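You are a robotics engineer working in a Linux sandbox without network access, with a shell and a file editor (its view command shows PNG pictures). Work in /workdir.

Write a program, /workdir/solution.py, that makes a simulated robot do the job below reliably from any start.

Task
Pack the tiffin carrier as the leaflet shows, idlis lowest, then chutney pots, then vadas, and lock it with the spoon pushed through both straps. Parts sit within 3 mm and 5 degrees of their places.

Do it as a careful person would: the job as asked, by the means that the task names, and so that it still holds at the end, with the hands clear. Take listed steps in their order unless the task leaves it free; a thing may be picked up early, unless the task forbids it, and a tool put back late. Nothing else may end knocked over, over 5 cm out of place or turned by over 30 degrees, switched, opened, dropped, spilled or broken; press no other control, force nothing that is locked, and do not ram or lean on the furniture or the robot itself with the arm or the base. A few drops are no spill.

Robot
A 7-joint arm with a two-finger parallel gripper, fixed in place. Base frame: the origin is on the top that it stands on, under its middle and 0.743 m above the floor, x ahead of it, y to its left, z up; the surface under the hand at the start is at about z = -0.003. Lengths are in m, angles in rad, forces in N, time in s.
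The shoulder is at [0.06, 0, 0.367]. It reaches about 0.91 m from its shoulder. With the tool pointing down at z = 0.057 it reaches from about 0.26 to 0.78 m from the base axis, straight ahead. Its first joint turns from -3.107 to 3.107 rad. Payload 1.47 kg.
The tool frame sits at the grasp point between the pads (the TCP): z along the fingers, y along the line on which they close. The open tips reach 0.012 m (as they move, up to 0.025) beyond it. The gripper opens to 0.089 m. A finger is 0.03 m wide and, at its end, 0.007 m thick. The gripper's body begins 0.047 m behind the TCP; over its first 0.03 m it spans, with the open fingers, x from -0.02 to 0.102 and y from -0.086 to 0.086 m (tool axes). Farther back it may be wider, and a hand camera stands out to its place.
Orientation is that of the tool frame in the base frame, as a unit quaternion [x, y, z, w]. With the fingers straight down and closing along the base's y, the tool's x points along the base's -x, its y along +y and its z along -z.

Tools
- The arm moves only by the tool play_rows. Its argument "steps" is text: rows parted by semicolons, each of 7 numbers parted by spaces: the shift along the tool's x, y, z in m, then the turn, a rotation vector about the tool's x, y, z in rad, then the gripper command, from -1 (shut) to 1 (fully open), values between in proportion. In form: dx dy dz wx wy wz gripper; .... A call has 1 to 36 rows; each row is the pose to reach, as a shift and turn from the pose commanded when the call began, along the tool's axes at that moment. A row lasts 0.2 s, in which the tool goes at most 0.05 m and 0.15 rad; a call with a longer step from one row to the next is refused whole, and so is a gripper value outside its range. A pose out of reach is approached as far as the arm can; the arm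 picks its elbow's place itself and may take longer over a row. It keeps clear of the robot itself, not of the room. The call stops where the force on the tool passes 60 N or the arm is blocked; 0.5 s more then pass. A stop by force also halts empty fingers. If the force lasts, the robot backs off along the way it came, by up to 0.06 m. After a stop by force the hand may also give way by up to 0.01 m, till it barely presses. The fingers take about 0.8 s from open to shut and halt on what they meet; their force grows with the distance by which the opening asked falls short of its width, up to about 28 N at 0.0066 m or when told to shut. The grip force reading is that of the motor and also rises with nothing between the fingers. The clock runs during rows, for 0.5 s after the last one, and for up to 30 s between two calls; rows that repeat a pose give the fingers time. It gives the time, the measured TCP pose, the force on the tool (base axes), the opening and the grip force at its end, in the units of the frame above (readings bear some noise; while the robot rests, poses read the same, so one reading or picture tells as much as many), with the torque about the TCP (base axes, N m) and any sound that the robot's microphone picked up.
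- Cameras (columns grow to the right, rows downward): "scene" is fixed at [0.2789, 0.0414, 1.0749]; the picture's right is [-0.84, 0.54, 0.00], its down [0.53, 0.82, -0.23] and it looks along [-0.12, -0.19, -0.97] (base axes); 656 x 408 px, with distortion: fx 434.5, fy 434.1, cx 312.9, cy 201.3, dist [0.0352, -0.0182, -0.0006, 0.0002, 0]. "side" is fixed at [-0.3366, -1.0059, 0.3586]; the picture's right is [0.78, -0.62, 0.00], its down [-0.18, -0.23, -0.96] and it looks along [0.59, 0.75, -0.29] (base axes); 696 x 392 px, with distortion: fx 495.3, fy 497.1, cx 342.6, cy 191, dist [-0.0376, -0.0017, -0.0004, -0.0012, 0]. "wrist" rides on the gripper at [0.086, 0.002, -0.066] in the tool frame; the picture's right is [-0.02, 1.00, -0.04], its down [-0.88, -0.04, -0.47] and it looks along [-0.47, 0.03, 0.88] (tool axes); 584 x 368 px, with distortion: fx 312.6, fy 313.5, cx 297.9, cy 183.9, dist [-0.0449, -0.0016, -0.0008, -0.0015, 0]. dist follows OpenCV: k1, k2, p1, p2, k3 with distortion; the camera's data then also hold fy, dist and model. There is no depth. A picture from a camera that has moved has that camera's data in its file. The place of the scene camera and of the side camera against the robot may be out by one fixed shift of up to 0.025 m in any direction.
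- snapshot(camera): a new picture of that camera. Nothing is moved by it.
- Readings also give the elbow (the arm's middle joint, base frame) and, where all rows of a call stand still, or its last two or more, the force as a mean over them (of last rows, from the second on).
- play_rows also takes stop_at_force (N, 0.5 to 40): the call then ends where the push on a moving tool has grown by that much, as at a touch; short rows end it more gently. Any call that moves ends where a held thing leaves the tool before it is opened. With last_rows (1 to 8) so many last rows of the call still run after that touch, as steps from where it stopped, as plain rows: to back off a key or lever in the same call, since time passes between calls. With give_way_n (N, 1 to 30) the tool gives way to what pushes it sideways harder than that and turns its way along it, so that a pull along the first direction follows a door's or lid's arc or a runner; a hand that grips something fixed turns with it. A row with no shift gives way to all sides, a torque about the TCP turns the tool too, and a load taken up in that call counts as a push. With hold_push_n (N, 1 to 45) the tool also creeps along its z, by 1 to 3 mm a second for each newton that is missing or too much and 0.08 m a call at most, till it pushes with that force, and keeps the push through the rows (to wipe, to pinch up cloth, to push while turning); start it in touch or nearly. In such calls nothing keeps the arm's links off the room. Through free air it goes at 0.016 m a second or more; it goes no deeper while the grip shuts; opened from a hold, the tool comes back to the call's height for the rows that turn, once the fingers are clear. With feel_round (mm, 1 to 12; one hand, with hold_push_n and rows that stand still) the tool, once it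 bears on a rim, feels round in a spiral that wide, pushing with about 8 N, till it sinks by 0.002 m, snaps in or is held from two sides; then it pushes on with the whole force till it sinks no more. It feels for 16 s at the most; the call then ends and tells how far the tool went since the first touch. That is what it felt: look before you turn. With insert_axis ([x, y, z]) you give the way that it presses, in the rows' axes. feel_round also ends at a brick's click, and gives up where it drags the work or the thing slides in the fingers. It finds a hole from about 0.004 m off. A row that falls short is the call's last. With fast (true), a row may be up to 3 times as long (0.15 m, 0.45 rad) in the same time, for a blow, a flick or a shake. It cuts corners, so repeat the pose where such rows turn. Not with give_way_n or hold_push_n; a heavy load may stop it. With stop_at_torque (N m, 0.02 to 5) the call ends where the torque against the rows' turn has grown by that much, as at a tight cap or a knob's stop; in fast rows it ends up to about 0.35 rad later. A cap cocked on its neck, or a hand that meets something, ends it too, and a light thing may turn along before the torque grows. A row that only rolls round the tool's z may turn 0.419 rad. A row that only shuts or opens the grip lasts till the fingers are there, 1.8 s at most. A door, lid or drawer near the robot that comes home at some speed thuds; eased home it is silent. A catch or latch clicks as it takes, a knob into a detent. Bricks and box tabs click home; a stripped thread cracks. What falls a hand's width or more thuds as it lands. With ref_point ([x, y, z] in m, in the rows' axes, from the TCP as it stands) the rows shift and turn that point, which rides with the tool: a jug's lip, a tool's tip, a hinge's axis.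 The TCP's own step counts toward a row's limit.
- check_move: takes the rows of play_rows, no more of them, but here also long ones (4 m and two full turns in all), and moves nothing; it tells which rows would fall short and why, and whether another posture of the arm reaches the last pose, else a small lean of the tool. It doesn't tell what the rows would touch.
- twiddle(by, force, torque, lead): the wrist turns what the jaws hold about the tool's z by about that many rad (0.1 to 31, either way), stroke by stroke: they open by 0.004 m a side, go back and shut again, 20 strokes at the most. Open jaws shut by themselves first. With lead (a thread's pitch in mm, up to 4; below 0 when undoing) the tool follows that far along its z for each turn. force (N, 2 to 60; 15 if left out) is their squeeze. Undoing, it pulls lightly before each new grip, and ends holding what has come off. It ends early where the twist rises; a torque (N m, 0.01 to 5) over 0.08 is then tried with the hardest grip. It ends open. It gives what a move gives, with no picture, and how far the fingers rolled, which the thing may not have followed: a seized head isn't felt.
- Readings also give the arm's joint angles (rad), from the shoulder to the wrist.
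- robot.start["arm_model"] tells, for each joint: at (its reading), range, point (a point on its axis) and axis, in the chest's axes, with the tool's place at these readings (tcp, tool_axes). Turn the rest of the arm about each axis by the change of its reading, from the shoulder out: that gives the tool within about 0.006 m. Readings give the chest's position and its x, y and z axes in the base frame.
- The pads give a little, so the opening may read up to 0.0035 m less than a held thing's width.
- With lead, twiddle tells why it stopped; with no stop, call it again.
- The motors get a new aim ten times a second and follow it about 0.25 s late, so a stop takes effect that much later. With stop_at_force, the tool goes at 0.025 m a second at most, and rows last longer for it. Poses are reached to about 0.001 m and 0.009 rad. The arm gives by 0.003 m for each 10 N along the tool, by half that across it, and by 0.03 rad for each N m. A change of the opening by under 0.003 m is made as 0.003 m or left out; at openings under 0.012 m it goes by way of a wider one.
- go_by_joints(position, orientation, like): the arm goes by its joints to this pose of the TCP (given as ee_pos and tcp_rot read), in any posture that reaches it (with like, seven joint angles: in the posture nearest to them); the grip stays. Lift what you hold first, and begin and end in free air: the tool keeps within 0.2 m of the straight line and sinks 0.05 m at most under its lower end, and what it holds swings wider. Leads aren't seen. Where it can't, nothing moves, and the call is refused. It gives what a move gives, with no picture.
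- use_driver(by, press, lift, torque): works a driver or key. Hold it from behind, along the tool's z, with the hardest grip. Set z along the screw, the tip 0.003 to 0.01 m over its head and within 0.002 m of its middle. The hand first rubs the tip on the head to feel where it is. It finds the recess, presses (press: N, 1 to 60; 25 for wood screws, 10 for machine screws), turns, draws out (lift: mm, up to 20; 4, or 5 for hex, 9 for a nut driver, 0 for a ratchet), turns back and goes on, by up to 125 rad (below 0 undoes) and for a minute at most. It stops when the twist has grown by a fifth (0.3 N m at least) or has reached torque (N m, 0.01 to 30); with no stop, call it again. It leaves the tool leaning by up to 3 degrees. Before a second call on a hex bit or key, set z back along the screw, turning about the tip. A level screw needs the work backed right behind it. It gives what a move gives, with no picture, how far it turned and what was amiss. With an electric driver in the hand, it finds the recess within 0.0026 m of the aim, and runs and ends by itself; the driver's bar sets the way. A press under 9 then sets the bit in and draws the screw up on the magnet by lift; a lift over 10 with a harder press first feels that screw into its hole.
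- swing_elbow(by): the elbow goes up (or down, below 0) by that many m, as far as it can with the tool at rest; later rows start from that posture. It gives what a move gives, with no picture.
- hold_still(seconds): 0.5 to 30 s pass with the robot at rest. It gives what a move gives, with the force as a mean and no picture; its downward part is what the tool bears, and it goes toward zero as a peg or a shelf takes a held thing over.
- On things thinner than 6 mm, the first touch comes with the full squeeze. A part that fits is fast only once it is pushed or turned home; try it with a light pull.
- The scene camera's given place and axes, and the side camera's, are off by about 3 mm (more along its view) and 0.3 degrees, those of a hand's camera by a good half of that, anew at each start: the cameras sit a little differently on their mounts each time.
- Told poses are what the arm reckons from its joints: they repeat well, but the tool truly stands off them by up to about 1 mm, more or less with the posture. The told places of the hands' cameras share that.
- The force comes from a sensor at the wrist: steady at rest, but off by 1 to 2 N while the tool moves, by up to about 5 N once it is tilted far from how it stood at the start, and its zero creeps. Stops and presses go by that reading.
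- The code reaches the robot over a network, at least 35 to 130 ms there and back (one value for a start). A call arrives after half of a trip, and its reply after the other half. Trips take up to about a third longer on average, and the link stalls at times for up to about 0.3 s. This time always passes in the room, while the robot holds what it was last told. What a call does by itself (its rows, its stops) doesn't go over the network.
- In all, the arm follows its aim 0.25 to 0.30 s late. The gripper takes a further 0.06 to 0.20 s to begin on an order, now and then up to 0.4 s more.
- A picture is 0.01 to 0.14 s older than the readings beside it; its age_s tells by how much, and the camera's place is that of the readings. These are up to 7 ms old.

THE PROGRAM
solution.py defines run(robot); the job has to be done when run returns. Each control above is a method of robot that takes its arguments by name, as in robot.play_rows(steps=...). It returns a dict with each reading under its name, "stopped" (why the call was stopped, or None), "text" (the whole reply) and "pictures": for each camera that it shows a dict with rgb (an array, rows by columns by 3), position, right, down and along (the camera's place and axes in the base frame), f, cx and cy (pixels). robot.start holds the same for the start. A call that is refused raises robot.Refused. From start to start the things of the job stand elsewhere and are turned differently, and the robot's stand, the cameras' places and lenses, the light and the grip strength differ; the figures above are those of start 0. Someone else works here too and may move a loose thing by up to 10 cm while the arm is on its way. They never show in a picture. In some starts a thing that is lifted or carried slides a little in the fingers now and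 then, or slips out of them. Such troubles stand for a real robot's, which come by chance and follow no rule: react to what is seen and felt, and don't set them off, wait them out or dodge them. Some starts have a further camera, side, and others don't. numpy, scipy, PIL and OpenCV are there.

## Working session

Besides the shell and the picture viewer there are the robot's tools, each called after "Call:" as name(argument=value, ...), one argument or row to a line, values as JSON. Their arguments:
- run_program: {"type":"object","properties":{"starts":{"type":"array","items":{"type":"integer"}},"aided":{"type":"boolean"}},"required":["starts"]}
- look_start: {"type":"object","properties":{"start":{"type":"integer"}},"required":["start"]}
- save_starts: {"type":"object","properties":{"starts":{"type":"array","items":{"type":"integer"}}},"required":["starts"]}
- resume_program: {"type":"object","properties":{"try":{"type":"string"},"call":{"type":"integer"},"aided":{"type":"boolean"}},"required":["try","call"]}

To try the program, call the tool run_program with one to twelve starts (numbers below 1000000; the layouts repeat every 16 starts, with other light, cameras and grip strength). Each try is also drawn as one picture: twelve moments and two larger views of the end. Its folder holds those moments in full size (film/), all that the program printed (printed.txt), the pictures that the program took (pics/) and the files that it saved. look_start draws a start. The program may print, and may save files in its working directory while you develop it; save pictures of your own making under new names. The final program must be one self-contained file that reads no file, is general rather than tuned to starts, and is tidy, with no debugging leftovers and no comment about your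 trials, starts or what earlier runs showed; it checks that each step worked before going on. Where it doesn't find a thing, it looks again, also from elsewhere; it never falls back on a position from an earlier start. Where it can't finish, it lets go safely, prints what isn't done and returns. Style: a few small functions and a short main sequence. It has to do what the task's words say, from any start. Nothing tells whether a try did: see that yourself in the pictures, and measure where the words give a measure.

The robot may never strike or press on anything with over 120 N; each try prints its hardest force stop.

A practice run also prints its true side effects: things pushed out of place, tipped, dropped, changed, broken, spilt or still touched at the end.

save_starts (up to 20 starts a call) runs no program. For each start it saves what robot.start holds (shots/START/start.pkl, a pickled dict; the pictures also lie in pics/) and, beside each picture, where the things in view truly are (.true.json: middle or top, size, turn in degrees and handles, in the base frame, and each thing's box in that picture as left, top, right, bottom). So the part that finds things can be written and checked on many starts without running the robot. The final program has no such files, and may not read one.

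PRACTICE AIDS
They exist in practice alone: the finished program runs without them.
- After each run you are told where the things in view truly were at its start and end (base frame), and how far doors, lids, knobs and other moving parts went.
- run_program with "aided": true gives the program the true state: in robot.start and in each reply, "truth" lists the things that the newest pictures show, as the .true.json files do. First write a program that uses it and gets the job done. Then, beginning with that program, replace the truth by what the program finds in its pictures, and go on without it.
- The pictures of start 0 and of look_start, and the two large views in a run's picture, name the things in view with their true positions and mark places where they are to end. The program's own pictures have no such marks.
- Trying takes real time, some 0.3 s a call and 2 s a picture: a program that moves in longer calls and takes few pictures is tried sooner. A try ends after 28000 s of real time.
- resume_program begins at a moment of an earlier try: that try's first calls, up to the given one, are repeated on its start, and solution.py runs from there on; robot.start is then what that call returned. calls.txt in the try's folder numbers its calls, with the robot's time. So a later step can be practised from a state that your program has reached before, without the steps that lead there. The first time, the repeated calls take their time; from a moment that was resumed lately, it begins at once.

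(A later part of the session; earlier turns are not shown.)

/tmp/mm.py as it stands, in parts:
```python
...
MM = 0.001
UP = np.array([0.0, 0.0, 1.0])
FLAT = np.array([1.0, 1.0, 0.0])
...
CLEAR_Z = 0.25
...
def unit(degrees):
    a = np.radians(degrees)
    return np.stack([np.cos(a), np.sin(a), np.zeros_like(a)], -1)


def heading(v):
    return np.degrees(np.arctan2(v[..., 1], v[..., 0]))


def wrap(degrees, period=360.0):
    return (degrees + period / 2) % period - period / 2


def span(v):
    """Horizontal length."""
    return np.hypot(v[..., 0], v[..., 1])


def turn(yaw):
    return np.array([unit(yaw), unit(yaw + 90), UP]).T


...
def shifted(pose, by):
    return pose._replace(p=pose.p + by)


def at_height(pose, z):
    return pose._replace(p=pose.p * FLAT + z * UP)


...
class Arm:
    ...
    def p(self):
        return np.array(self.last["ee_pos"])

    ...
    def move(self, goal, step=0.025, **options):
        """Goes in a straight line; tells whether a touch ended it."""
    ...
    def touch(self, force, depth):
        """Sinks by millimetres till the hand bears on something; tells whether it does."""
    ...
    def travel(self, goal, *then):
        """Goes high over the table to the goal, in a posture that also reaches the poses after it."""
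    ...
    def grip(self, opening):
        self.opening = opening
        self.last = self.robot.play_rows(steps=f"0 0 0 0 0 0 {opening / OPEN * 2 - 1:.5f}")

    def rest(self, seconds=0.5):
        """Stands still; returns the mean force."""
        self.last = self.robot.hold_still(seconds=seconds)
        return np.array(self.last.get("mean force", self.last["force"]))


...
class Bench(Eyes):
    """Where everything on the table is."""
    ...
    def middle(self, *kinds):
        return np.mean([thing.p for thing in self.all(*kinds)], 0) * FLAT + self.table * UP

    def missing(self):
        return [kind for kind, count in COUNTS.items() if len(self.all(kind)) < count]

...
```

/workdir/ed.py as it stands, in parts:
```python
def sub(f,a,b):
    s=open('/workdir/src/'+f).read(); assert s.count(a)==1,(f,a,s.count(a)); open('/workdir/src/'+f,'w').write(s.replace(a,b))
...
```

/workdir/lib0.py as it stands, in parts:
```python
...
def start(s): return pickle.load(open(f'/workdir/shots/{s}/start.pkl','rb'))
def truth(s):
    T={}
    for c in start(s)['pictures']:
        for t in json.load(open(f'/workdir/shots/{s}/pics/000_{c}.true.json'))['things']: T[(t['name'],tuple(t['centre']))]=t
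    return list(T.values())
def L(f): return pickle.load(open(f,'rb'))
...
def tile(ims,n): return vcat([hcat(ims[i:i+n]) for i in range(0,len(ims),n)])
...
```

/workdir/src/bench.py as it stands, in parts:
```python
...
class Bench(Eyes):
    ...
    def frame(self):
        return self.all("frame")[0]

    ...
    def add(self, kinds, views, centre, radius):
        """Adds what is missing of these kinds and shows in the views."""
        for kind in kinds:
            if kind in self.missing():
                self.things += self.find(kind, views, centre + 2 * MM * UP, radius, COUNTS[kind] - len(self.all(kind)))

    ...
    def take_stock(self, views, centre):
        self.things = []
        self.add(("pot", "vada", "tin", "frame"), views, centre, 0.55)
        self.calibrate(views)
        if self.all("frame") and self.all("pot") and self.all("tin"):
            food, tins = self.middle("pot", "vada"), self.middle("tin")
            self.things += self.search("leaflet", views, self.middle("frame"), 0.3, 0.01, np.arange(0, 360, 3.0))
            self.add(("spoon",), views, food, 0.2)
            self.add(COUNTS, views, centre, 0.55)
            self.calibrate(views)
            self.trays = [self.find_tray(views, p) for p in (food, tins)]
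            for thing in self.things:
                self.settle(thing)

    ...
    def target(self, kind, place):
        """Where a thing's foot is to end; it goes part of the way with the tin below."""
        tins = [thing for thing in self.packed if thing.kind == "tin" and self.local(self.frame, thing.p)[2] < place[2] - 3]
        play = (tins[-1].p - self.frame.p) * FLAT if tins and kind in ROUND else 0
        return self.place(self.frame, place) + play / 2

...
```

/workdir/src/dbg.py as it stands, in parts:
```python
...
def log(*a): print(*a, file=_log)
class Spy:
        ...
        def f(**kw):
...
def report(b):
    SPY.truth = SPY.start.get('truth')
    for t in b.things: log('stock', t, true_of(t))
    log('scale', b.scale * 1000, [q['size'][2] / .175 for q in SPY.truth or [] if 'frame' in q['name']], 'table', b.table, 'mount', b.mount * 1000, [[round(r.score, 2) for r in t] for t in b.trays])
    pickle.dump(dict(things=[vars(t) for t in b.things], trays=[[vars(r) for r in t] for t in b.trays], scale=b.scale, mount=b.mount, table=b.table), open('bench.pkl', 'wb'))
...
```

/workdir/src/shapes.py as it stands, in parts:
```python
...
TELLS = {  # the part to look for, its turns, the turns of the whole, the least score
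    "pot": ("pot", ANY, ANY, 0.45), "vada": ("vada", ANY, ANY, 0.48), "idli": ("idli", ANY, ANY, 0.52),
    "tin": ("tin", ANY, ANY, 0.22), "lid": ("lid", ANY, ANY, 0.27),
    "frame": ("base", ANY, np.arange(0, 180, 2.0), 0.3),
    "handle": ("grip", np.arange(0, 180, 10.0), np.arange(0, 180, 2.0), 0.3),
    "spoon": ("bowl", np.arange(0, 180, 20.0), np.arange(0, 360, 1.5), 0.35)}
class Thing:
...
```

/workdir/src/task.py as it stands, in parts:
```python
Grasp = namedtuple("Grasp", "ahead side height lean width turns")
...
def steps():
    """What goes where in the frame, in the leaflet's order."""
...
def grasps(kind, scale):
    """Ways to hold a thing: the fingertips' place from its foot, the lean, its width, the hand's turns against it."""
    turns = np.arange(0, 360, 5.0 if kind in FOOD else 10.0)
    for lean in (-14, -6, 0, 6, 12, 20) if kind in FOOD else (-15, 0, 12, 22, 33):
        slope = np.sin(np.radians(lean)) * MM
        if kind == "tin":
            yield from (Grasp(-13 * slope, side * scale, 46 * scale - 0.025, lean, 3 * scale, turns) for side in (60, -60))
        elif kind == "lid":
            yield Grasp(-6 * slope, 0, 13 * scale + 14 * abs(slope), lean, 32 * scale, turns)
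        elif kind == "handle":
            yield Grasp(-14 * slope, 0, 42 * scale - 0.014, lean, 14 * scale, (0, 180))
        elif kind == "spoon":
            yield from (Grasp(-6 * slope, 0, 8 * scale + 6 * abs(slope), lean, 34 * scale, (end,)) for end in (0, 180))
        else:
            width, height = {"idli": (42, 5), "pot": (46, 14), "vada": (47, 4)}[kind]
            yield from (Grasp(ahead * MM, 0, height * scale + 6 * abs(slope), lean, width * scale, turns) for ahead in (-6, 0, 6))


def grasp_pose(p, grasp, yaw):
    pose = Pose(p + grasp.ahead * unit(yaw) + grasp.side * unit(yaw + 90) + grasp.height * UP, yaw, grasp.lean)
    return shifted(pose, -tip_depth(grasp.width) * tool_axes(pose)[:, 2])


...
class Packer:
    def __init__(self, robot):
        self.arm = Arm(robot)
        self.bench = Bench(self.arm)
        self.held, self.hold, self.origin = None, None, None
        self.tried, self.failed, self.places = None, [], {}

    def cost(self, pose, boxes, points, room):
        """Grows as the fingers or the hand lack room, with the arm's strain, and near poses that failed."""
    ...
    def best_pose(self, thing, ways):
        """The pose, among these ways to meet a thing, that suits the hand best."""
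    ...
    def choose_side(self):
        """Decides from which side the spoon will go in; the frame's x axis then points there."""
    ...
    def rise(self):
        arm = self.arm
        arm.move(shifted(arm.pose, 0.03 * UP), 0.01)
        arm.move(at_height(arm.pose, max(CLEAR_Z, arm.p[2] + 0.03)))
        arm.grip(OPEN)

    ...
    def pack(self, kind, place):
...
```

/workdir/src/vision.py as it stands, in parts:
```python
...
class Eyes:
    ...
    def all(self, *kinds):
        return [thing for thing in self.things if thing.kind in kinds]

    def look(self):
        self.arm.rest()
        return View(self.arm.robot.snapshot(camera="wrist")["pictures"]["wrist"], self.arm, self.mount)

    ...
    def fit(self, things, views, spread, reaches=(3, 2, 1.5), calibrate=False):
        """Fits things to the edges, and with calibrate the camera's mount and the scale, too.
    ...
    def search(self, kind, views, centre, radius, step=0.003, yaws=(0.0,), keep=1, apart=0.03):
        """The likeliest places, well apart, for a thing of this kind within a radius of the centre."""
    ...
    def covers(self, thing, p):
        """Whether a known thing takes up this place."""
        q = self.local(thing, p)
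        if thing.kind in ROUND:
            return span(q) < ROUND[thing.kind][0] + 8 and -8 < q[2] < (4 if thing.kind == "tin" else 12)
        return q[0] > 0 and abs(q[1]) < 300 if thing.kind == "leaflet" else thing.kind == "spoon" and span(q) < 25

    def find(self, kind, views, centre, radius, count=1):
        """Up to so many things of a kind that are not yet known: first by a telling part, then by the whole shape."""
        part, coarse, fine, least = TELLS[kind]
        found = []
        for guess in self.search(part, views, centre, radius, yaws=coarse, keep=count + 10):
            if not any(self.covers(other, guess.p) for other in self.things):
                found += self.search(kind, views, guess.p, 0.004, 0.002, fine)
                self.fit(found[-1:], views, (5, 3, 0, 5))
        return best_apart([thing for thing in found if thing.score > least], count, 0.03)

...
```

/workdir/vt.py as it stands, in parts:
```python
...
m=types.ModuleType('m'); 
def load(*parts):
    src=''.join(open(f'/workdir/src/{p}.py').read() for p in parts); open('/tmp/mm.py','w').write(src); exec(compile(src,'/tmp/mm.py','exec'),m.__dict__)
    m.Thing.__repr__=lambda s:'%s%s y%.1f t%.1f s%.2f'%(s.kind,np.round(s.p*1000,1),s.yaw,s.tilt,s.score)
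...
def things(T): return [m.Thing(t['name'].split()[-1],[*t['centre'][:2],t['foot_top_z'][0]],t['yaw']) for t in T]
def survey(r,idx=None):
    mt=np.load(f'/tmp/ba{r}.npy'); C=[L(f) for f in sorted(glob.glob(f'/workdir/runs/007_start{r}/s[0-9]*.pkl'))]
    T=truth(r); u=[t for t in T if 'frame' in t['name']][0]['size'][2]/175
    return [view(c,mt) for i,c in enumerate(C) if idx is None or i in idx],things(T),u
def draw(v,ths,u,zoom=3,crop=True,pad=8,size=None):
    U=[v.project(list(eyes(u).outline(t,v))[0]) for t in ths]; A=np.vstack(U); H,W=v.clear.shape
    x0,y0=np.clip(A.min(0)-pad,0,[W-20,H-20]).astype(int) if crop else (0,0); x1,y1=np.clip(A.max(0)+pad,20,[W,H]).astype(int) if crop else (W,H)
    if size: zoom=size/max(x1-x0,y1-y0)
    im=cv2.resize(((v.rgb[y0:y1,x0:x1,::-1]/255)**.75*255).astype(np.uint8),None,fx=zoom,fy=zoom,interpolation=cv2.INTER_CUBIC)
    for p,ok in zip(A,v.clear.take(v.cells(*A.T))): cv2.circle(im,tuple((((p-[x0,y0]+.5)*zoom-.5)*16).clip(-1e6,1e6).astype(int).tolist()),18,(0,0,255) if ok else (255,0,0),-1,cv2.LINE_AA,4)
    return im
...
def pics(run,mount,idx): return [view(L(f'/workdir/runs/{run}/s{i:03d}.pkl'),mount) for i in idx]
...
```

```bash
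cd /workdir && cat vt.py | head -60; Z=1.1 N=2 python3 t11.py 027_start12:108,109,110,121 && echo ok
```

```text
import sys,types,time,os
from lib0 import *
m=types.ModuleType('m'); 
def load(*parts):
    src=''.join(open(f'/workdir/src/{p}.py').read() for p in parts); open('/tmp/mm.py','w').write(src); exec(compile(src,'/tmp/mm.py','exec'),m.__dict__)
    m.Thing.__repr__=lambda s:'%s%s y%.1f t%.1f s%.2f'%(s.kind,np.round(s.p*1000,1),s.yaw,s.tilt,s.score)
load('motion','shapes','vision','bench'); m.log=m.true_of=lambda *a:None
np.set_printoptions(precision=2,suppress=True,linewidth=170)
def view(c,mount=np.zeros(6)):
    a=types.SimpleNamespace(p=np.array(c['ee']),axes=Rot.from_quat(c['rot']).as_matrix(),gap=c['gap']); v=m.View(c,a,mount); v.c=c; v.arm=a; return v
def things(T): return [m.Thing(t['name'].split()[-1],[*t['centre'][:2],t['foot_top_z'][0]],t['yaw']) for t in T]
def survey(r,idx=None):
    mt=np.load(f'/tmp/ba{r}.npy'); C=[L(f) for f in sorted(glob.glob(f'/workdir/runs/007_start{r}/s[0-9]*.pkl'))]
    T=truth(r); u=[t for t in T if 'frame' in t['name']][0]['size'][2]/175
    return [view(c,mt) for i,c in enumerate(C) if idx is None or i in idx],things(T),u
def draw(v,ths,u,zoom=3,crop=True,pad=8,size=None):
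    U=[v.project(list(eyes(u).outline(t,v))[0]) for t in ths]; A=np.vstack(U); H,W=v.clear.shape
    x0,y0=np.clip(A.min(0)-pad,0,[W-20,H-20]).astype(int) if crop else (0,0); x1,y1=np.clip(A.max(0)+pad,20,[W,H]).astype(int) if crop else (W,H)
    if size: zoom=size/max(x1-x0,y1-y0)
    im=cv2.resize(((v.rgb[y0:y1,x0:x1,::-1]/255)**.75*255).astype(np.uint8),None,fx=zoom,fy=zoom,interpolation=cv2.INTER_CUBIC)
    for p,ok in zip(A,v.clear.take(v.cells(*A.T))): cv2.circle(im,tuple((((p-[x0,y0]+.5)*zoom-.5)*16).clip(-1e6,1e6).astype(int).tolist()),18,(0,0,255) if ok else (255,0,0),-1,cv2.LINE_AA,4)
    return im
def eyes(u):
    if not np.isscalar(u): return u
    e=m.Eyes(None); e.scale=u; return e
def vortho(v,o,a,b,ur,vr,res,grid=.02,gamma=.8):
    c=dict(v.c); A=np.linalg.inv(v.lens)@v.matrix; c.update(position=v.p,right=A[0],down=A[1],along=A[2]); return ortho(c,o,a,b,ur,vr,res,grid,gamma)
def bench(run):
    d=L(f'/workdir/runs/{run}/bench.pkl'); st=L(f'/workdir/runs/{run}/start.pkl'); b=m.Bench(m.Arm(types.SimpleNamespace(start=st)))
    def th(q): t=m.Thing('x',m.UP); vars(t).update(q); return t
    b.things=[th(q) for q in d['things']]; b.trays=[[th(q) for q in t] for t in d['trays']]; b.scale,b.mount,b.table=d['scale'],d['mount'],d['table']; return b
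def pics(run,mount,idx): return [view(L(f'/workdir/runs/{run}/s{i:03d}.pkl'),mount) for i in idx]
def errs(b,T):
    TT=things(T); out=[]
    for k in m.COUNTS:
        E=[min((t.p-q.p for q in TT if q.kind==k),key=np.linalg.norm)*1000 for t in b.all(k) if k!='spoon']
        out.append('%s %.2f'%(k,min([t.score for t in b.all(k)]+[9]))+(' %.1f/%+.1f'%(m.span(np.array(E)).max(),np.mean(E,0)[2]) if E else ''))
    f=[t for t in T if 'frame' in t['name']][0]
    return '; '.join(out)+' | sc%.3f tb%+.1f'%(b.scale/f['size'][2]*175,(b.table-f['foot_top_z'][0])*1000)
import re
def tracks(run):
    "list of (snap index, Thing, step index)"
    out=[]; k=None; step=-1
    for l in open(f'/workdir/runs/{run}/log.txt'):
        if ' snap ' in l: k=int(l.split()[-1][1:])
        if l.startswith('PLAN'): step+=1
        g=re.match(r'(track|LOST) (\w+)\[([^]]*)\] y(\S+)',l)
        if g: out.append((k,m.Thing(g[2],np.array(g[3].split(),float)/1000,float(g[4])),step))
    return out
ok
```

View /tmp/a.png

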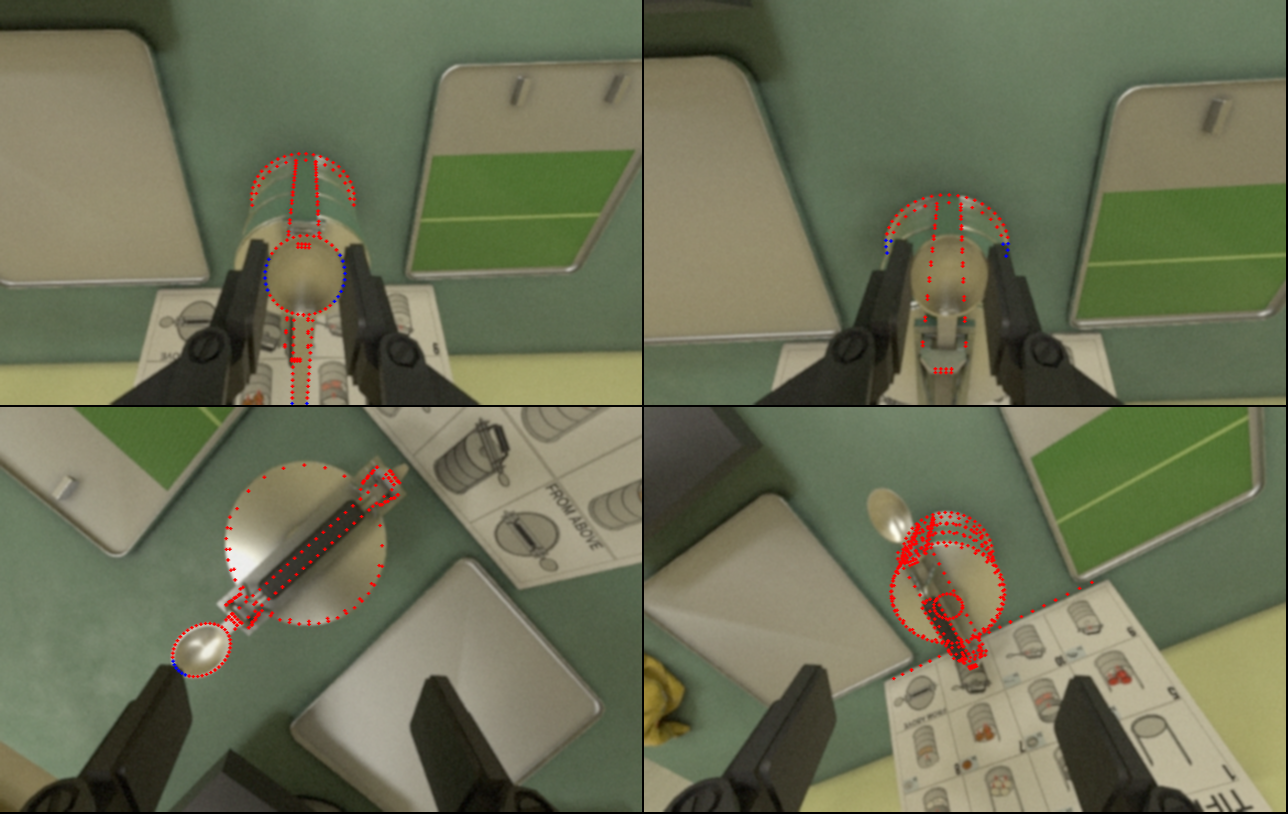

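```bash
cd /workdir && cat t10.py; grep -v "#" runs/027_start10/log.txt | head -5; grep -h "stock spoon" runs/02[567]_start*/log.txt | awk '{print $NF}' | tr '\n' ' '; grep "stock spoon" runs/026_start10/log.txt; grep -c snap runs/027_start10/log.txt
```

```text
from vt import *
def replay(run):
    st=L(f'/workdir/runs/{run}/start.pkl'); b=m.Bench(m.Arm(types.SimpleNamespace(start=st))); b.arm.grip=lambda o:None
    k=[0]
    def lr(p): k[0]+=3; return pics(run,b.mount,range(k[0]-3,k[0]))
    b.look_round=lr; b.survey()
    pickle.dump(dict(things=[vars(t) for t in b.things], trays=[[vars(r) for r in t] for t in b.trays], scale=b.scale, mount=b.mount, table=b.table), open(f'/workdir/runs/{run}/bench.pkl', 'wb'))
    return b
if __name__=='__main__':
  for run in sys.argv[1:]:
    b=replay(run); l=b.all('leaflet')[0]; print(run,errs(b,truth(int(run.split('start')[1]))),b.mount*1000,(b.frame.p-l.p)@l.axes*1000)
GAVEUP Traceback (most recent call last):
  File "solution.py", line 1205, in run
    packer.bench.survey()
    ~~~~~~~~~~~~~~~~~~~^^
  File "solution.py", line 755, in survey
truth truth truth truth truth truth truth truth truth truth truth truth truth truth truth stock spoon[ 270.5 -438.9   -2.1] y99.5 t0.0 s0.50 no truth
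18
```

```bash
cd /workdir && grep -n -E "^TROUBLE|^PLAN" runs/027_start6/log.txt | tail -12 | cut -c1-170; n=$(grep -B1 -E "^PLAN pot" runs/027_start6/log.txt | grep STATE | sed -n 3p | cut -d' ' -f2); Q=1 W=260 ./lg 027_start6 $n $((n+14))
```

```text
792:PLAN pot[ 358.1 -717.    -2. ] y0.0 t0.0 s0.77 c53.8 [-0.006   0.      0.0148 12.      0.0444] [115.      0.014 275.      0.   ]
808:TROUBLE out of reach
832:PLAN pot[ 357.8 -717.2   -2. ] y0.0 t0.0 s0.77 c56.0 [-0.006   0.      0.0148 12.      0.0444] [ 95.      0.014 275.      0.   ]
847:TROUBLE out of reach
871:PLAN pot[ 357.7 -717.1   -2. ] y0.0 t0.0 s0.77 c59.0 [-0.006   0.      0.0148 12.      0.0444] [140.      0.014 275.      0.   ]
886:TROUBLE out of reach
910:PLAN pot[ 357.9 -717.4   -2. ] y0.0 t0.0 s0.77 c62.1 [-0.006   0.      0.0148 12.      0.0444] [115.      0.014 275.      0.   ]
925:TROUBLE out of reach
949:PLAN pot[ 357.8 -717.1   -2. ] y0.0 t0.0 s0.77 c63.4 [-0.006   0.      0.0148 12.      0.0444] [ 75.      0.014 275.      0.   ]
964:TROUBLE out of reach
988:PLAN pot[ 357.7 -717.1   -2. ] y0.0 t0.0 s0.77 c67.0 [  0.006    0.       0.015  -14.       0.0444] [270.      0.014  95.      0.   ]
1004:TROUBLE out of reach
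 #537 snap s063
track frame[299.4 -342.9 -5.2] y-176.7 s0.33 by [-0.3 0.3 0.1] ERR [-7.6 10.1 0.8] dyaw-8.7 was0.27 +8
LOST frame[300.2 -342.9 -5.2] y-176.8 s0.14 by [0.8 -0. 0.] ERR [-6.8 10.1 0.8] dyaw-8.8 was0.12 +0
track tin[305.5 -350.2 37.4] y-18.3 s0.45 by [-0. 0.1 0.1] ERR [-0.5 -0.2 0.4] was0.45 +0
track pot[277.4 -361.7 43.] y-90.4 s0.77 by [-0.3 0.9 -0.] ERR [-0.6 0.3 1.] was0.61 +0
AGAIN pot seen [-0. 1.2 -0.] 1.2 TRUE [-6.8 11. -0.3] 12.9
track pot[328.7 -360.5 43.] y46.5 s0.75 by [-0.7 0.4 -0.] ERR [-1.3 0.5 1.] was0.65 +0
RESULT pot seen [-0.5 -0.5 -0.] 0.7 TRUE [-5.5 1.3 -0.3] 5.6
STATE 537
PLAN pot[358.1 -717. -2.] y0.0 s0.77 c53.8 [-0.006 0. 0.0148 12. 0.0444] [115. 0.014 275. 0.]
 #538 play 1 [281.6 -286.8 144.4] y107.5 l17.9 F [0.08, 0.91, -0.53] g58.8/0.1 q [-1.2 -0. 0.2 2.8 -0.9 0.1 1.1] 
 #539 play 8 [280.9 -285.9 330.6] y107.5 l17.9 F [0.1, 1.1, -0.6] g58.8/0.0 q [-0.9 -0.6 0. 2.7 -0.1 0.8 0.5] 
 #540 go_b [327.8 -644.1 329.8] y114.8 l11.9 F [0.1, 1.1, -0.9] g58.8/0.0 q [-0.6 1.1 -1.4 1.1 1.2 1.5 -0.5] 
 #541 check_move would fall short: row 9, 10, 11, 12, 13, 14 (row 9: the arm is stretched; short by 0.012 m and 0.0 rad; no clear posture reaches the last pose from here; it does with the tool turned by [-0.471, -0.227, 0.0] rad about the base axes)
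 #542 go_b [327.9 -644.4 330.2] y114.8 l11.9 F [0.1, 0.9, -0.4] g58.8/0.1 q [-1.2 0.7 0. 1.2 0. 1.1 -0.] 
 #543 check_move would fall short: row 9, 10, 11, 12, 13, 14 (row 9: the arm is stretched; short by 0.007 m and 0.0 rad; no clear posture reaches the last pose from here; it does with the tool turned by [-0.471, -0.227, 0.0] rad about the base axes)
 #544 go_b [327.7 -645. 330.5] y114.9 l11.9 F [0.2, 1.0, -0.4] g58.8/0.0 q [-1.8 1.1 1.4 1.1 -1.1 1.5 0.4] 
 #545 check_move would fall short: row 9, 10, 11, 12, 13, 14 (row 9: the arm is stretched; short by 0.009 m and 0.0 rad; no clear posture reaches the last pose from here; it does with the tool turned by [-0.471, -0.227, 0.0] rad about the base axes)
 #546 play 1 [327.6 -644.4 330.3] y115.0 l11.9 F [0.2, 1.0, -0.5] g58.8/0.0 q [-1.8 1.1 1.4 1.1 -1.1 1.5 0.4] 
 #547 play 1 [328.7 -644.6 329.4] y115.0 l11.9 F [0.1, 1.0, -0.6] g58.8/0.1 q [-1.8 1.1 1.4 1.1 -1.1 1.4 0.4] 
 #548 play 1 [327.6 -644.5 330.4] y115.0 l11.9 F [0.1, 1.0, -0.6] g58.8/0.1 q [-1.8 1.1 1.4 1.1 -1.1 1.5 0.4] 
 #549 play 1 [327.6 -644.6 330.2] y115.0 l11.9 F [0.0, 1.0, -0.5] g58.8/0.1 q [-1.8 1.1 1.4 1.1 -1.1 1.5 0.4] 
 #550 play 1 [327.6 -644.3 329.1] y115.0 l11.9 F [-0.1, 1.0, -0.7] g58.8/0.0 q [-1.8 1.1 1.4 1.1 -1.1 1.4 0.4] 
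 #551 play 1 [328.1 -644.3 330.5] y115.0 l11.9 F [0.1, 0.9, -0.6] g58.8/0.0 q [-1.8 1.1 1.4 1.1 -1.1 1.4 0.4] 
```

```bash
cd /workdir && cat > t20.py <<'E'
from vt import *
R={}
for s in sorted(map(int,os.listdir('shots'))):
    T=things(truth(s)); f=[t for t in T if t.kind=='frame'][0]
    sh=np.array([.06,0,0]); d=lambda ks:[m.span(t.p-sh) for t in T if t.kind in ks]
    R.setdefault(s%16,[]).append('%d: food %.2f-%.2f tin %.2f-%.2f fr %.2f/%+.0f'%(s,min(d(m.FOOD)),max(d(m.FOOD)),min(d(('tin','lid','handle'))),max(d(('tin','lid','handle'))),m.span(f.p-sh),m.wrap(f.yaw-m.heading(f.p-sh),180)))
for k in sorted(R): print(' | '.join(R[k]))
E
python3 t20.py
cat > t21.py <<'E'
from t10 import *
run='027_start10'
st=L(f'/workdir/runs/{run}/start.pkl'); b=m.Bench(m.Arm(types.SimpleNamespace(start=st))); b.arm.grip=lambda o:None
k=[0]; V=[]
def lr(p):
    k[0]+=3
    if k[0]>9: raise m.Trouble
    V.extend(pics(run,b.mount,range(k[0]-3,k[0]))); return V[-3:]
b.look_round=lr
try: b.survey()
except m.Trouble: pass
print(b.all('leaflet'),b.missing(),b.table, b.middle('pot','vada'))
g=b.search('bowl',V,b.middle('pot','vada')+.002*m.UP,.2,yaws=m.TELLS['spoon'][1],keep=11); print(g,[[o.kind for o in b.things if b.covers(o,x.p)] for x in g])
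s=m.Thing('spoon',[.2705,-.4389,-.0021],99.5); b.fit([s],V,(5,3,0,5)); print(s)
cv2.imwrite('/tmp/a.png',tile([draw(v,[s],b,size=400,pad=40) for v in V[3:6]],3))
E
python3 t21.py
```

```text
0: food 0.43-0.70 tin 0.16-0.49 fr 0.28/-29 | 16: food 0.43-0.70 tin 0.16-0.49 fr 0.28/-29 | 32: food 0.43-0.70 tin 0.16-0.49 fr 0.28/-29
1: food 0.22-0.38 tin 0.48-0.66 fr 0.38/+38 | 17: food 0.22-0.38 tin 0.48-0.66 fr 0.38/+38
2: food 0.52-0.75 tin 0.18-0.68 fr 0.37/-30 | 18: food 0.52-0.75 tin 0.18-0.68 fr 0.37/-30
3: food 0.23-0.46 tin 0.30-0.49 fr 0.19/+0 | 19: food 0.23-0.46 tin 0.30-0.49 fr 0.19/+0
4: food 0.49-0.71 tin 0.16-0.54 fr 0.38/+74 | 20: food 0.49-0.71 tin 0.16-0.54 fr 0.38/+74
37: food 0.25-0.48 tin 0.25-0.45 fr 0.19/+2 | 53: food 0.25-0.48 tin 0.25-0.45 fr 0.19/+1 | 69: food 0.25-0.48 tin 0.25-0.45 fr 0.19/+3
6: food 0.55-0.78 tin 0.15-0.66 fr 0.42/+57 | 22: food 0.55-0.78 tin 0.15-0.66 fr 0.42/+57
7: food 0.24-0.50 tin 0.23-0.82 fr 0.48/+42 | 23: food 0.24-0.50 tin 0.23-0.82 fr 0.48/+42
8: food 0.41-0.68 tin 0.18-0.51 fr 0.32/-61 | 24: food 0.41-0.68 tin 0.18-0.51 fr 0.32/-61
9: food 0.23-0.41 tin 0.64-0.83 fr 0.46/+2 | 25: food 0.23-0.41 tin 0.64-0.83 fr 0.46/+2
10: food 0.52-0.75 tin 0.16-0.56 fr 0.42/-36 | 26: food 0.52-0.75 tin 0.16-0.56 fr 0.42/-36
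11: food 0.25-0.46 tin 0.25-0.58 fr 0.25/-61 | 27: food 0.25-0.46 tin 0.25-0.58 fr 0.25/-61
12: food 0.53-0.76 tin 0.17-0.61 fr 0.42/-52 | 28: food 0.53-0.76 tin 0.17-0.61 fr 0.42/-52
13: food 0.48-0.75 tin 0.18-0.68 fr 0.35/-81 | 29: food 0.48-0.75 tin 0.18-0.68 fr 0.35/-81
14: food 0.24-0.50 tin 0.19-0.81 fr 0.41/+40 | 30: food 0.24-0.50 tin 0.19-0.81 fr 0.41/+40
15: food 0.51-0.77 tin 0.17-0.62 fr 0.40/-36 | 31: food 0.51-0.77 tin 0.17-0.62 fr 0.40/-36
[leaflet[ 516.5 -186.9   -6. ] y15.0 t0.0 s0.77] ['spoon'] -0.0060175925846747535 [ 0.44 -0.54 -0.01]
[bowl[ 501.7 -480.7   -4. ] y140.0 t0.0 s0.43, bowl[ 495.7 -612.7   -4. ] y140.0 t0.0 s0.41, bowl[ 438.7 -438.7   -4. ] y120.0 t0.0 s0.40, bowl[ 498.7 -408.7   -4. ] y120.0 t0.0 s0.40, bowl[ 489.7 -537.7   -4. ] y140.0 t0.0 s0.36, bowl[ 375.7 -414.7   -4. ] y100.0 t0.0 s0.35, bowl[ 339.7 -516.7   -4. ] y160.0 t0.0 s0.35, bowl[ 375.7 -600.7   -4. ] y100.0 t0.0 s0.27, bowl[ 342.7 -633.7   -4. ] y80.0 t0.0 s0.24, bowl[ 474.7 -738.7   -4. ] y160.0 t0.0 s0.24, bowl[ 426.7 -507.7   -4. ] y60.0 t0.0 s0.24] [['vada'], ['vada'], ['vada'], ['idli'], ['idli'], ['idli'], ['idli'], [], ['pot'], [], ['pot']]
spoon[ 270.7 -438.2    0.9] y99.5 t0.0 s0.48
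```

```bash
cd /workdir && cat ed.py && cp -r src src_027 && python3 - <<'E'
from ed import *
sub('vision.py','keep=count + 10','keep=count + 24')
sub('bench.py','self.add(("spoon",), views, food, 0.2)','self.add(("spoon",), views, food, 0.28)')
sub('task.py','(-14, -6, 0, 6, 12, 20) if','(-14, -6, 0, 6, 12, 20, 28) if')
sub('task.py','self.tried, self.failed, self.places = None, [], {}\n','self.tried, self.failed, self.places = None, [], {}\n        self.last_thing = None  #DBG\n')
E
cat > src/exp.py <<'E'


def tp(kind, near):
    c = [q for q in SPY.truth if q['name'].split()[-1] == kind]
    q = min(c, key=lambda q: span(np.array(q['centre']) - near))
    return np.array([*q['centre'][:2], q['foot_top_z'][0]]), q


def run(robot):
    k = Packer(robot); arm, b = k.arm, k.bench
    b.survey(); report(b); k.choose_side()
    k.correct = lambda thing: k.rise()
    S = list(steps())
    for st in S[:2]: k.pack(*st)
    food = b.packed[-1]; home = b.target('idli', S[1][1]); rng = np.random.default_rng(1)
    pose = k.best_pose(food, [Grasp(0, 0, 0.017, 0, 0.04, np.arange(0, 360, 5.0))])
    arm.grip(0.03); arm.travel(at_height(pose, CLEAR_Z), pose); arm.move(shifted(pose, 0.02 * UP), 0.005, stop_at_force=2)
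    yaw = pose.yaw; A = turn(yaw)
    for rep in range(5):
        for gap, h, force in ((0, 20, 1.0), (0, 20, 2.5), (20, 19.5, 1.5), (28, 18.5, 1.0), (34, 17, 0.6)):
            arm.grip(0.03); b.look(); p0, q = tp('idli', home); t0, _ = tp('tin', b.frame.p)
            by = (home + 2.5 * MM * unit(rng.uniform(0, 360)) - p0) * FLAT
            pose = grasp_pose(p0 * FLAT + home * UP, Grasp(0, 0, h * b.scale, 0, gap * b.scale, None), yaw)
            arm.grip(gap * b.scale)
            arm.move(shifted(pose, 0.004 * UP), 0.005)
            f0 = arm.rest(); arm.touch(force, 0.012); f1 = arm.rest(); a0 = arm.p
            b.look(); p1, _ = tp('idli', home)
            arm.move(shifted(arm.pose, by), 0.001); f2 = arm.rest(); a1 = arm.p
            b.look(); p2, q2 = tp('idli', home)
            arm.move(shifted(arm.pose, 0.02 * UP), 0.005)
            arm.grip(0.03); b.look(); p3, _ = tp('idli', home); t1, _ = tp('tin', b.frame.p)
            log('EXP', gap, force, *np.round(np.r_[(by @ A)[:2], ((a1 - a0) @ A)[:2], ((p1 - p0) @ A)[:2], ((p2 - p0) @ A)[:2], ((p3 - p0) @ A)[:2], span(t1 - t0), a0[2] - pose.p[2]] / MM, 1), *np.round([f1[2] - f0[2], f2[2] - f0[2], span(f2 - f0)], 1), q2['tilt'])
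E
./mk task.py exp.py dbg.py
```

```text
def sub(f,a,b):
    s=open('/workdir/src/'+f).read(); assert s.count(a)==1,(f,a,s.count(a)); open('/workdir/src/'+f,'w').write(s.replace(a,b))
def func(f,name,new):
    "replace a method or function"
    import re
    s=open('/workdir/src/'+f).read(); g=re.search(r'^( *)def %s\('%name,s,re.M); ind=g[1]
    e=re.compile(r'\n+(?= {0,%d}\S)'%len(ind)).search(s,g.end()); end=e.start() if e else len(s)-1
    open('/workdir/src/'+f,'w').write(s[:g.start()]+new.strip('\n')+s[end:] if new else s[:g.start()].rstrip('\n')+s[end:])
```

Call:
run_program(
  starts=[8,11,14],
  aided=true,
)

```text
start 8: the program ran to its end; ended at 965 s after 917 calls; force stops 0; side effects: tiffin idli2 is still touched; picture: runs/028_start8/film.png
truly, at the start (base frame, m): tiffin frame middle [0.3, -0.216, 0.077], turned 77.0 degrees; tiffin tin middle [0.375, 0.052, 0.02], turned -25.0 degrees; tiffin tin middle [0.241, 0.027, 0.02], turned -40.0 degrees; tiffin tin middle [0.347, 0.183, 0.02], turned -30.0 degrees; tiffin lid middle [0.214, 0.179, 0.012], turned -38.0 degrees; idli middle [0.427, -0.193, 0.004], turned -156.0 degrees; idli middle [0.458, -0.431, 0.008], turned 177.0 degrees; idli middle [0.34, -0.521, 0.008], turned -64.0 degrees; idli middle [0.444, -0.556, 0.008], turned 66.0 degrees; chutney pot middle [0.4, -0.452, 0.013], turned 57.0 degrees; chutney pot middle [0.322, -0.377, 0.013], turned 79.0 degrees; chutney pot middle [0.468, -0.493, 0.013], turned -31.0 degrees; vada middle [0.396, -0.262, 0.004], turned -91.0 degrees; vada middle [0.338, -0.451, 0.008], turned -129.0 degrees; vada middle [0.39, -0.545, 0.008], turned -116.0 degrees; tiffin handle middle [0.276, -0.467, 0.022], turned 90.0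 degrees
truly, at the end (base frame, m): tiffin frame middle [0.301, -0.21, 0.077], turned 78.0 degrees; tiffin tin middle [0.302, -0.21, 0.02], turned -98.0 degrees; tiffin tin middle [0.241, 0.027, 0.02], turned -40.0 degrees; tiffin tin middle [0.347, 0.183, 0.02], turned -30.0 degrees; tiffin lid middle [0.214, 0.179, 0.012], turned -38.0 degrees; idli middle [0.427, -0.193, 0.004], turned -156.0 degrees; idli middle [0.458, -0.431, 0.008], turned 177.0 degrees; idli middle [0.286, -0.191, 0.033], turned 103.0 degrees; idli middle [0.444, -0.556, 0.008], turned 66.0 degrees; chutney pot middle [0.4, -0.452, 0.013], turned 57.0 degrees; chutney pot middle [0.322, -0.377, 0.013], turned 79.0 degrees; chutney pot middle [0.468, -0.493, 0.013], turned -31.0 degrees; vada middle [0.396, -0.262, 0.004], turned -91.0 degrees; vada middle [0.338, -0.451, 0.008], turned -129.0 degrees; vada middle [0.39, -0.545, 0.008], turned -116.0 degrees; tiffin handle middle [0.276, -0.467, 0.022], turned 90.0 degrees

start 11: the program ran to its end; ended at 439 s after 389 calls; force stops 0; side effects: the hand isn't clear of tiffin frame; picture: runs/028_start11/film.png
truly, at the start (base frame, m): tiffin frame middle [0.295, 0.092, 0.085], turned 140.0 degrees; tiffin tin middle [0.359, 0.344, 0.024], turned -1.0 degrees; tiffin tin middle [0.21, 0.348, 0.024], turned 171.0 degrees; tiffin tin middle [0.362, 0.497, 0.024], turned 74.0 degrees; tiffin lid middle [0.207, 0.499, 0.015], turned -85.0 degrees; idli middle [0.258, -0.305, 0.011], turned -105.0 degrees; idli middle [0.383, -0.184, 0.011], turned 110.0 degrees; idli middle [0.266, -0.134, 0.011], turned -64.0 degrees; idli middle [0.407, -0.243, 0.011], turned -98.0 degrees; chutney pot middle [0.406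, -0.117, 0.016], turned 121.0 degrees; chutney pot middle [0.258, -0.21, 0.016], turned 79.0 degrees; chutney pot middle [0.386, -0.318, 0.016], turned 112.0 degrees; vada middle [0.321, -0.15, 0.011], turned -13.0 degrees; vada middle [0.329, -0.212, 0.011], turned 119.0 degrees; vada middle [0.324, -0.273, 0.011], turned 158.0 degrees; tiffin handle middle [0.206, -0.208, 0.026], turned 88.0 degrees
truly, at the end (base frame, m): tiffin frame middle [0.293, 0.094, 0.085], turned 141.0 degrees; tiffin tin middle [0.294, 0.095, 0.024], turned -80.0 degrees; tiffin tin middle [0.21, 0.348, 0.024], turned 171.0 degrees; tiffin tin middle [0.362, 0.497, 0.024], turned 74.0 degrees; tiffin lid middle [0.207, 0.499, 0.015], turned -85.0 degrees; idli middle [0.258, -0.305, 0.011], turned -105.0 degrees; idli middle [0.383, -0.184, 0.011], turned 110.0 degrees; idli middle [0.259, 0.089, 0.017], turned -28.0 degrees; idli middle [0.407, -0.243, 0.011], turned -98.0 degrees; chutney pot middle [0.406, -0.117, 0.016], turned 121.0 degrees; chutney pot middle [0.258, -0.21, 0.016], turned 79.0 degrees; chutney pot middle [0.386, -0.318, 0.016], turned 112.0 degrees; vada middle [0.321, -0.15, 0.011], turned -13.0 degrees; vada middle [0.329, -0.212, 0.011], turned 119.0 degrees; vada middle [0.324, -0.273, 0.011], turned 158.0 degrees; tiffin handle middle [0.206, -0.208, 0.026], turned 88.0 degrees
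te(self.robot.play_rows(steps=self.rows(poses[:36]), **options))
  File "solution.py", line 209, in note
    raise Lost("it slipped out of the fingers")
<run_path>.Lost: it slipped out of the fingers

start 14: the program ran to its end; ended at 224 s after 139 calls; force stops 1, the hardest at 65 N; side effects: tiffin frame is still touched; picture: runs/028_start14/film.png
truly, at the start (base frame, m): tiffin frame middle [0.414, 0.197, 0.076], turned -111.0 degrees; tiffin tin middle [0.608, 0.541, 0.019], turned -80.0 degrees; tiffin tin middle [0.655, 0.32, 0.019], turned -59.0 degrees; tiffin tin middle [0.735, 0.442, 0.019], turned 1.0 degrees; tiffin lid middle [0.512, 0.41, 0.01], turned -69.0 degrees; idli middle [0.554, 0.094, 0.002], turned -164.0 degrees; idli middle [0.433, -0.082, 0.006], turned -21.0 degrees; idli middle [0.331, -0.165, 0.006], turned -34.0 degrees; idli middle [0.328, 0.009, 0.006], turned -106.0 degrees; chutney pot middle [0.355, -0.219, 0.011], turned 151.0 degrees; chutney pot middle [0.25, -0.153, 0.011], turned -169.0 degrees; chutney pot middle [0.359, -0.109, 0.011], turned -119.0 degrees; vada middle [0.481, 0.036, 0.002], turned 171.0 degrees; vada middle [0.399, -0.167, 0.006], turned -40.0 degrees; vada middle [0.289, -0.084, 0.006], turned 66.0 degrees; tiffin handle middle [0.244, -0.051, 0.02], turned 65.0 degrees
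truly, at the end (base frame, m): tiffin frame middle [0.42, 0.202, 0.079], turned -111.0 degrees; tiffin tin middle [0.608, 0.541, 0.019], turned -80.0 degrees; tiffin tin middle [0.417, 0.2, 0.021], turned -49.0 degrees; tiffin tin middle [0.735, 0.442, 0.019], turned 1.0 degrees; tiffin lid middle [0.512, 0.41, 0.01], turned -69.0 degrees; idli middle [0.404, 0.229, 0.014], turned -65.0 degrees; idli middle [0.433, -0.082, 0.006], turned -21.0 degrees; idli middle [0.331, -0.165, 0.006], turned -34.0 degrees; idli middle [0.328, 0.009, 0.006], turned -106.0 degrees; chutney pot middle [0.355, -0.219, 0.011], turned 151.0 degrees; chutney pot middle [0.25, -0.153, 0.011], turned -169.0 degrees; chutney pot middle [0.359, -0.109, 0.011], turned -119.0 degrees; vada middle [0.481, 0.036, 0.002], turned 171.0 degrees; vada middle [0.399, -0.167, 0.006], turned -40.0 degrees; vada middle [0.289, -0.084, 0.006], turned 66.0 degrees; tiffin handle middle [0.244, -0.051, 0.02], turned 65.0 degrees
Trouble(why or "out of reach")
<run_path>.Trouble: stopped in row 11: the force on the tool passed its limit at 65 N (the readings are from after the stop); the commanded pose is now the measured one
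```

```bash
cd /workdir && cat > ex <<'E'
#!/usr/bin/env python3
import sys,glob
for d in sorted(glob.glob(f'/workdir/runs/{sys.argv[1]}*'),key=lambda s:int(s.split('start')[1].split('_')[0])):
    print(d[-8:])
    for l in [l for l in open(d+'/log.txt') if l.startswith('EXP')][:int((sys.argv+[99])[2])]:
        v=list(map(float,l.split()[1:])); print('g%.0f f%.1f want %+.1f %+.1f hand %+.1f %+.1f touch %+.0f %+.0f drag %+.0f %+.0f end %+.0f %+.0f tin%.0f z%+.1f F %.1f %.1f side%.1f t%.0f'%tuple(v))
E
chmod +x ex; ./ex 028 12; ./lg 028_start14 128 140 | tail -14
```

```text
8_start8
g0 f1.0 want -0.5 +3.4 hand +0.2 +3.5 touch +1 -0 drag +1 +3 end +1 +3 tin1 z+0.4 F 1.4 0.2 side0.2 t0
g0 f2.5 want -3.9 -3.7 hand -3.8 -3.4 touch +0 +0 drag -4 -4 end -4 -4 tin1 z-0.1 F 3.0 3.4 side0.8 t0
g20 f1.5 want +2.6 +0.0 hand +2.5 -0.0 touch +0 +0 drag +2 +0 end +2 +0 tin1 z+0.7 F 2.2 0.8 side0.1 t0
g28 f1.0 want -2.5 +0.1 hand -2.6 +0.7 touch +0 +0 drag -2 +1 end -2 +1 tin0 z-0.1 F 1.7 3.1 side0.9 t1
g34 f0.6 want +3.5 +1.3 hand +3.4 +1.2 touch +0 +0 drag +3 +1 end +4 +1 tin4 z-2.3 F 3.0 2.8 side0.6 t0
g0 f1.0 want -0.6 +2.1 hand -1.1 +1.8 touch +0 +0 drag -2 +2 end -2 +2 tin0 z-5.1 F 1.8 3.1 side0.6 t0
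g0 f2.5 want -3.5 -1.5 hand -3.7 -1.9 touch +0 +0 drag -3 -2 end -4 -1 tin3 z-4.9 F 6.3 6.6 side1.2 t0
g20 f1.5 want +4.5 +1.0 hand +4.3 +0.3 touch +0 +0 drag +4 +0 end +4 +0 tin3 z-5.2 F 3.3 2.7 side0.8 t0
g28 f1.0 want -1.8 +1.7 hand -1.4 +1.9 touch +0 +0 drag -2 +2 end -2 +2 tin0 z-4.0 F 1.3 0.2 side0.4 t0
g34 f0.6 want -0.0 -5.3 hand -0.6 -5.4 touch +1 +1 drag +0 -4 end +0 -4 tin1 z+0.1 F 0.7 0.5 side0.1 t3
g0 f1.0 want -2.3 +2.5 hand -2.7 +2.1 touch +0 +0 drag -2 +2 end -2 +2 tin0 z+0.3 F 2.0 0.4 side0.2 t0
g0 f2.5 want +2.8 +2.0 hand +2.0 +1.3 touch +0 +0 drag +2 +2 end +4 +2 tin1 z+0.1 F 5.0 4.9 side0.9 t0
_start11
g0 f1.0 want -1.3 +1.0 hand -0.6 +0.0 touch +0 -1 drag -1 -0 end -1 -0 tin0 z-0.3 F 2.7 0.9 side0.7 t0
g0 f2.5 want -5.2 +1.2 hand -3.5 +1.3 touch +0 +0 drag -3 +1 end -4 +1 tin1 z-0.2 F 3.9 5.6 side1.8 t0
g20 f1.5 want -0.1 -2.1 hand -0.2 -2.3 touch +0 +0 drag +0 -1 end +0 -1 tin0 z+0.4 F 2.4 1.9 side0.6 t0
g28 f1.0 want -1.2 +1.6 hand -0.5 +1.5 touch +0 +0 drag -0 +1 end -0 +1 tin0 z-0.4 F 1.0 0.7 side0.3 t0
g34 f0.6 want +2.4 -2.2 hand +2.8 -2.1 touch +0 +0 drag +1 -3 end +1 -3 tin0 z-0.8 F 1.1 0.9 side0.3 t0
g0 f1.0 want +2.3 +2.0 hand +1.8 +1.7 touch +0 +0 drag +2 +2 end +2 +2 tin0 z-0.2 F 3.4 4.1 side1.3 t0
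g0 f2.5 want -3.1 +2.9 hand -3.4 +3.1 touch +0 +0 drag -2 +3 end -2 +3 tin0 z-0.3 F 2.8 1.2 side0.2 t0
g20 f1.5 want +2.7 -3.2 hand +2.2 -3.6 touch +0 +0 drag +2 -3 end +2 -4 tin2 z-0.1 F 3.8 4.0 side1.2 t0
_start14
Traceback (most recent call last):
 File "solution.py", line 1283, in run
 try: _run(SPY)
 ~~~~^^^^^
 File "solution.py", line 1242, in run
 arm.move(shifted(pose, 0.004 * UP), 0.005)
 ~~~~~~~~^^^^^^^^^^^^^^^^^^^^^^^^^^^^^^^^^^
 File "solution.py", line 220, in move
 ended = self.note(self.robot.play_rows(steps=self.rows(poses[:36]), **options))
 File "solution.py", line 214, in note
 raise Trouble(why or "out of reach")
<run_path>.Trouble: stopped in row 11: the force on the tool passed its limit at 65 N (the readings are from after the stop)

cpu 36.825762549000004
```

```bash
cd /workdir && ./ex 028_start8 | tail -13; python3 - <<'E'
import pickle,glob,re
T=open('/workdir/runs/028_start8/log.txt').read().split('\nEXP')
for seg in T[3:7]+T[9:10]:
    o=[]
    for k in re.findall(r'snap s(\d+)',seg):
        c=pickle.load(open(f'/workdir/runs/028_start8/s{k}.pkl','rb'))
        q=min([q for q in c['truth'] if q['name']=='idli'],key=lambda q:abs(q['centre'][0]-.29)+abs(q['centre'][1]+.19))
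        o.append('#%d %s %s t%s ee%.4f'%(c['call'],q['foot_top_z'],q['size'][2],q['tilt'],c['ee'][2]))
    print(' | '.join(o))
E
```

```text
g20 f1.5 want +1.1 -1.8 hand +0.6 -2.0 touch -1 +0 drag +0 -2 end +0 -2 tin0 z+0.5 F 3.3 3.1 side0.6 t0
g28 f1.0 want -4.1 +0.4 hand -4.8 +0.3 touch +0 +0 drag -5 +1 end -5 +1 tin3 z-0.2 F 2.7 3.2 side0.5 t0
g34 f0.6 want +5.9 -0.9 hand +5.6 -0.5 touch +0 +0 drag +5 -1 end +6 -1 tin3 z-2.8 F 2.9 3.1 side0.2 t0
g0 f1.0 want -1.0 +2.4 hand -1.4 +1.9 touch +0 +0 drag -2 +2 end -1 +3 tin2 z-5.3 F 3.2 3.1 side0.6 t0
g0 f2.5 want -0.3 -4.4 hand -0.3 -4.5 touch -0 -1 drag -1 -5 end -1 -5 tin2 z-4.9 F 3.5 3.4 side0.5 t0
g20 f1.5 want +1.6 +4.3 hand +0.9 +4.6 touch +0 +0 drag +2 +4 end +2 +5 tin3 z-5.3 F 3.5 3.0 side0.7 t0
g28 f1.0 want -0.4 -3.3 hand -0.0 -3.1 touch -1 -1 drag -0 -4 end +1 -4 tin3 z-4.1 F 3.2 3.6 side0.4 t0
g34 f0.6 want -0.7 +1.0 hand -0.5 +0.6 touch +0 +0 drag -1 +1 end +0 +1 tin2 z-1.4 F 1.4 -0.0 side0.1 t0
g0 f1.0 want -5.8 +1.8 hand -5.5 +2.1 touch +0 +0 drag -6 +2 end -6 +2 tin0 z-4.3 F 1.5 -0.1 side0.1 t0
g0 f2.5 want +4.6 -1.8 hand +4.9 -1.4 touch +0 +0 drag +4 -2 end +5 -2 tin2 z+0.3 F 3.2 3.3 side0.9 t0
g20 f1.5 want -1.4 +2.7 hand -1.0 +2.7 touch +0 +0 drag -1 +4 end -1 +4 tin1 z+0.4 F 2.1 1.8 side0.3 t0
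g28 f1.0 want -2.9 -5.2 hand -3.7 -5.3 touch +0 +0 drag -4 -5 end -3 -5 tin1 z-0.2 F 2.0 2.6 side0.5 t0
g34 f0.6 want -0.1 +0.1 hand -0.0 -0.1 touch -1 +0 drag -1 +0 end -1 +0 tin0 z-2.6 F 3.0 2.9 side0.3 t0
#202 [0.004, 0.023] 0.019 t0 ee0.0673 | #219 [0.004, 0.023] 0.019 t1 ee0.0460 | #223 [0.004, 0.023] 0.019 t1 ee0.0458 | #227 [0.004, 0.023] 0.019 t0 ee0.0655
#230 [0.004, 0.023] 0.019 t0 ee0.0655 | #251 [0.004, 0.023] 0.019 t0 ee0.0421 | #255 [0.004, 0.023] 0.019 t0 ee0.0418 | #259 [0.023, 0.042] 0.019 t0 ee0.0610
#262 [0.023, 0.042] 0.019 t0 ee0.0610 | #289 [0.004, 0.023] 0.019 t0 ee0.0418 | #293 [0.004, 0.023] 0.019 t0 ee0.0420 | #297 [0.023, 0.042] 0.019 t0 ee0.0608
#300 [0.023, 0.042] 0.019 t0 ee0.0608 | #329 [0.004, 0.023] 0.019 t0 ee0.0420 | #333 [0.004, 0.023] 0.019 t0 ee0.0419 | #337 [0.022, 0.041] 0.019 t0 ee0.0603
#412 [0.024, 0.043] 0.019 t0 ee0.0621 | #427 [0.003, 0.026] 0.019 t6 ee0.0445 | #431 [0.004, 0.024] 0.019 t3 ee0.0448 | #435 [0.004, 0.023] 0.019 t0 ee0.0643
```

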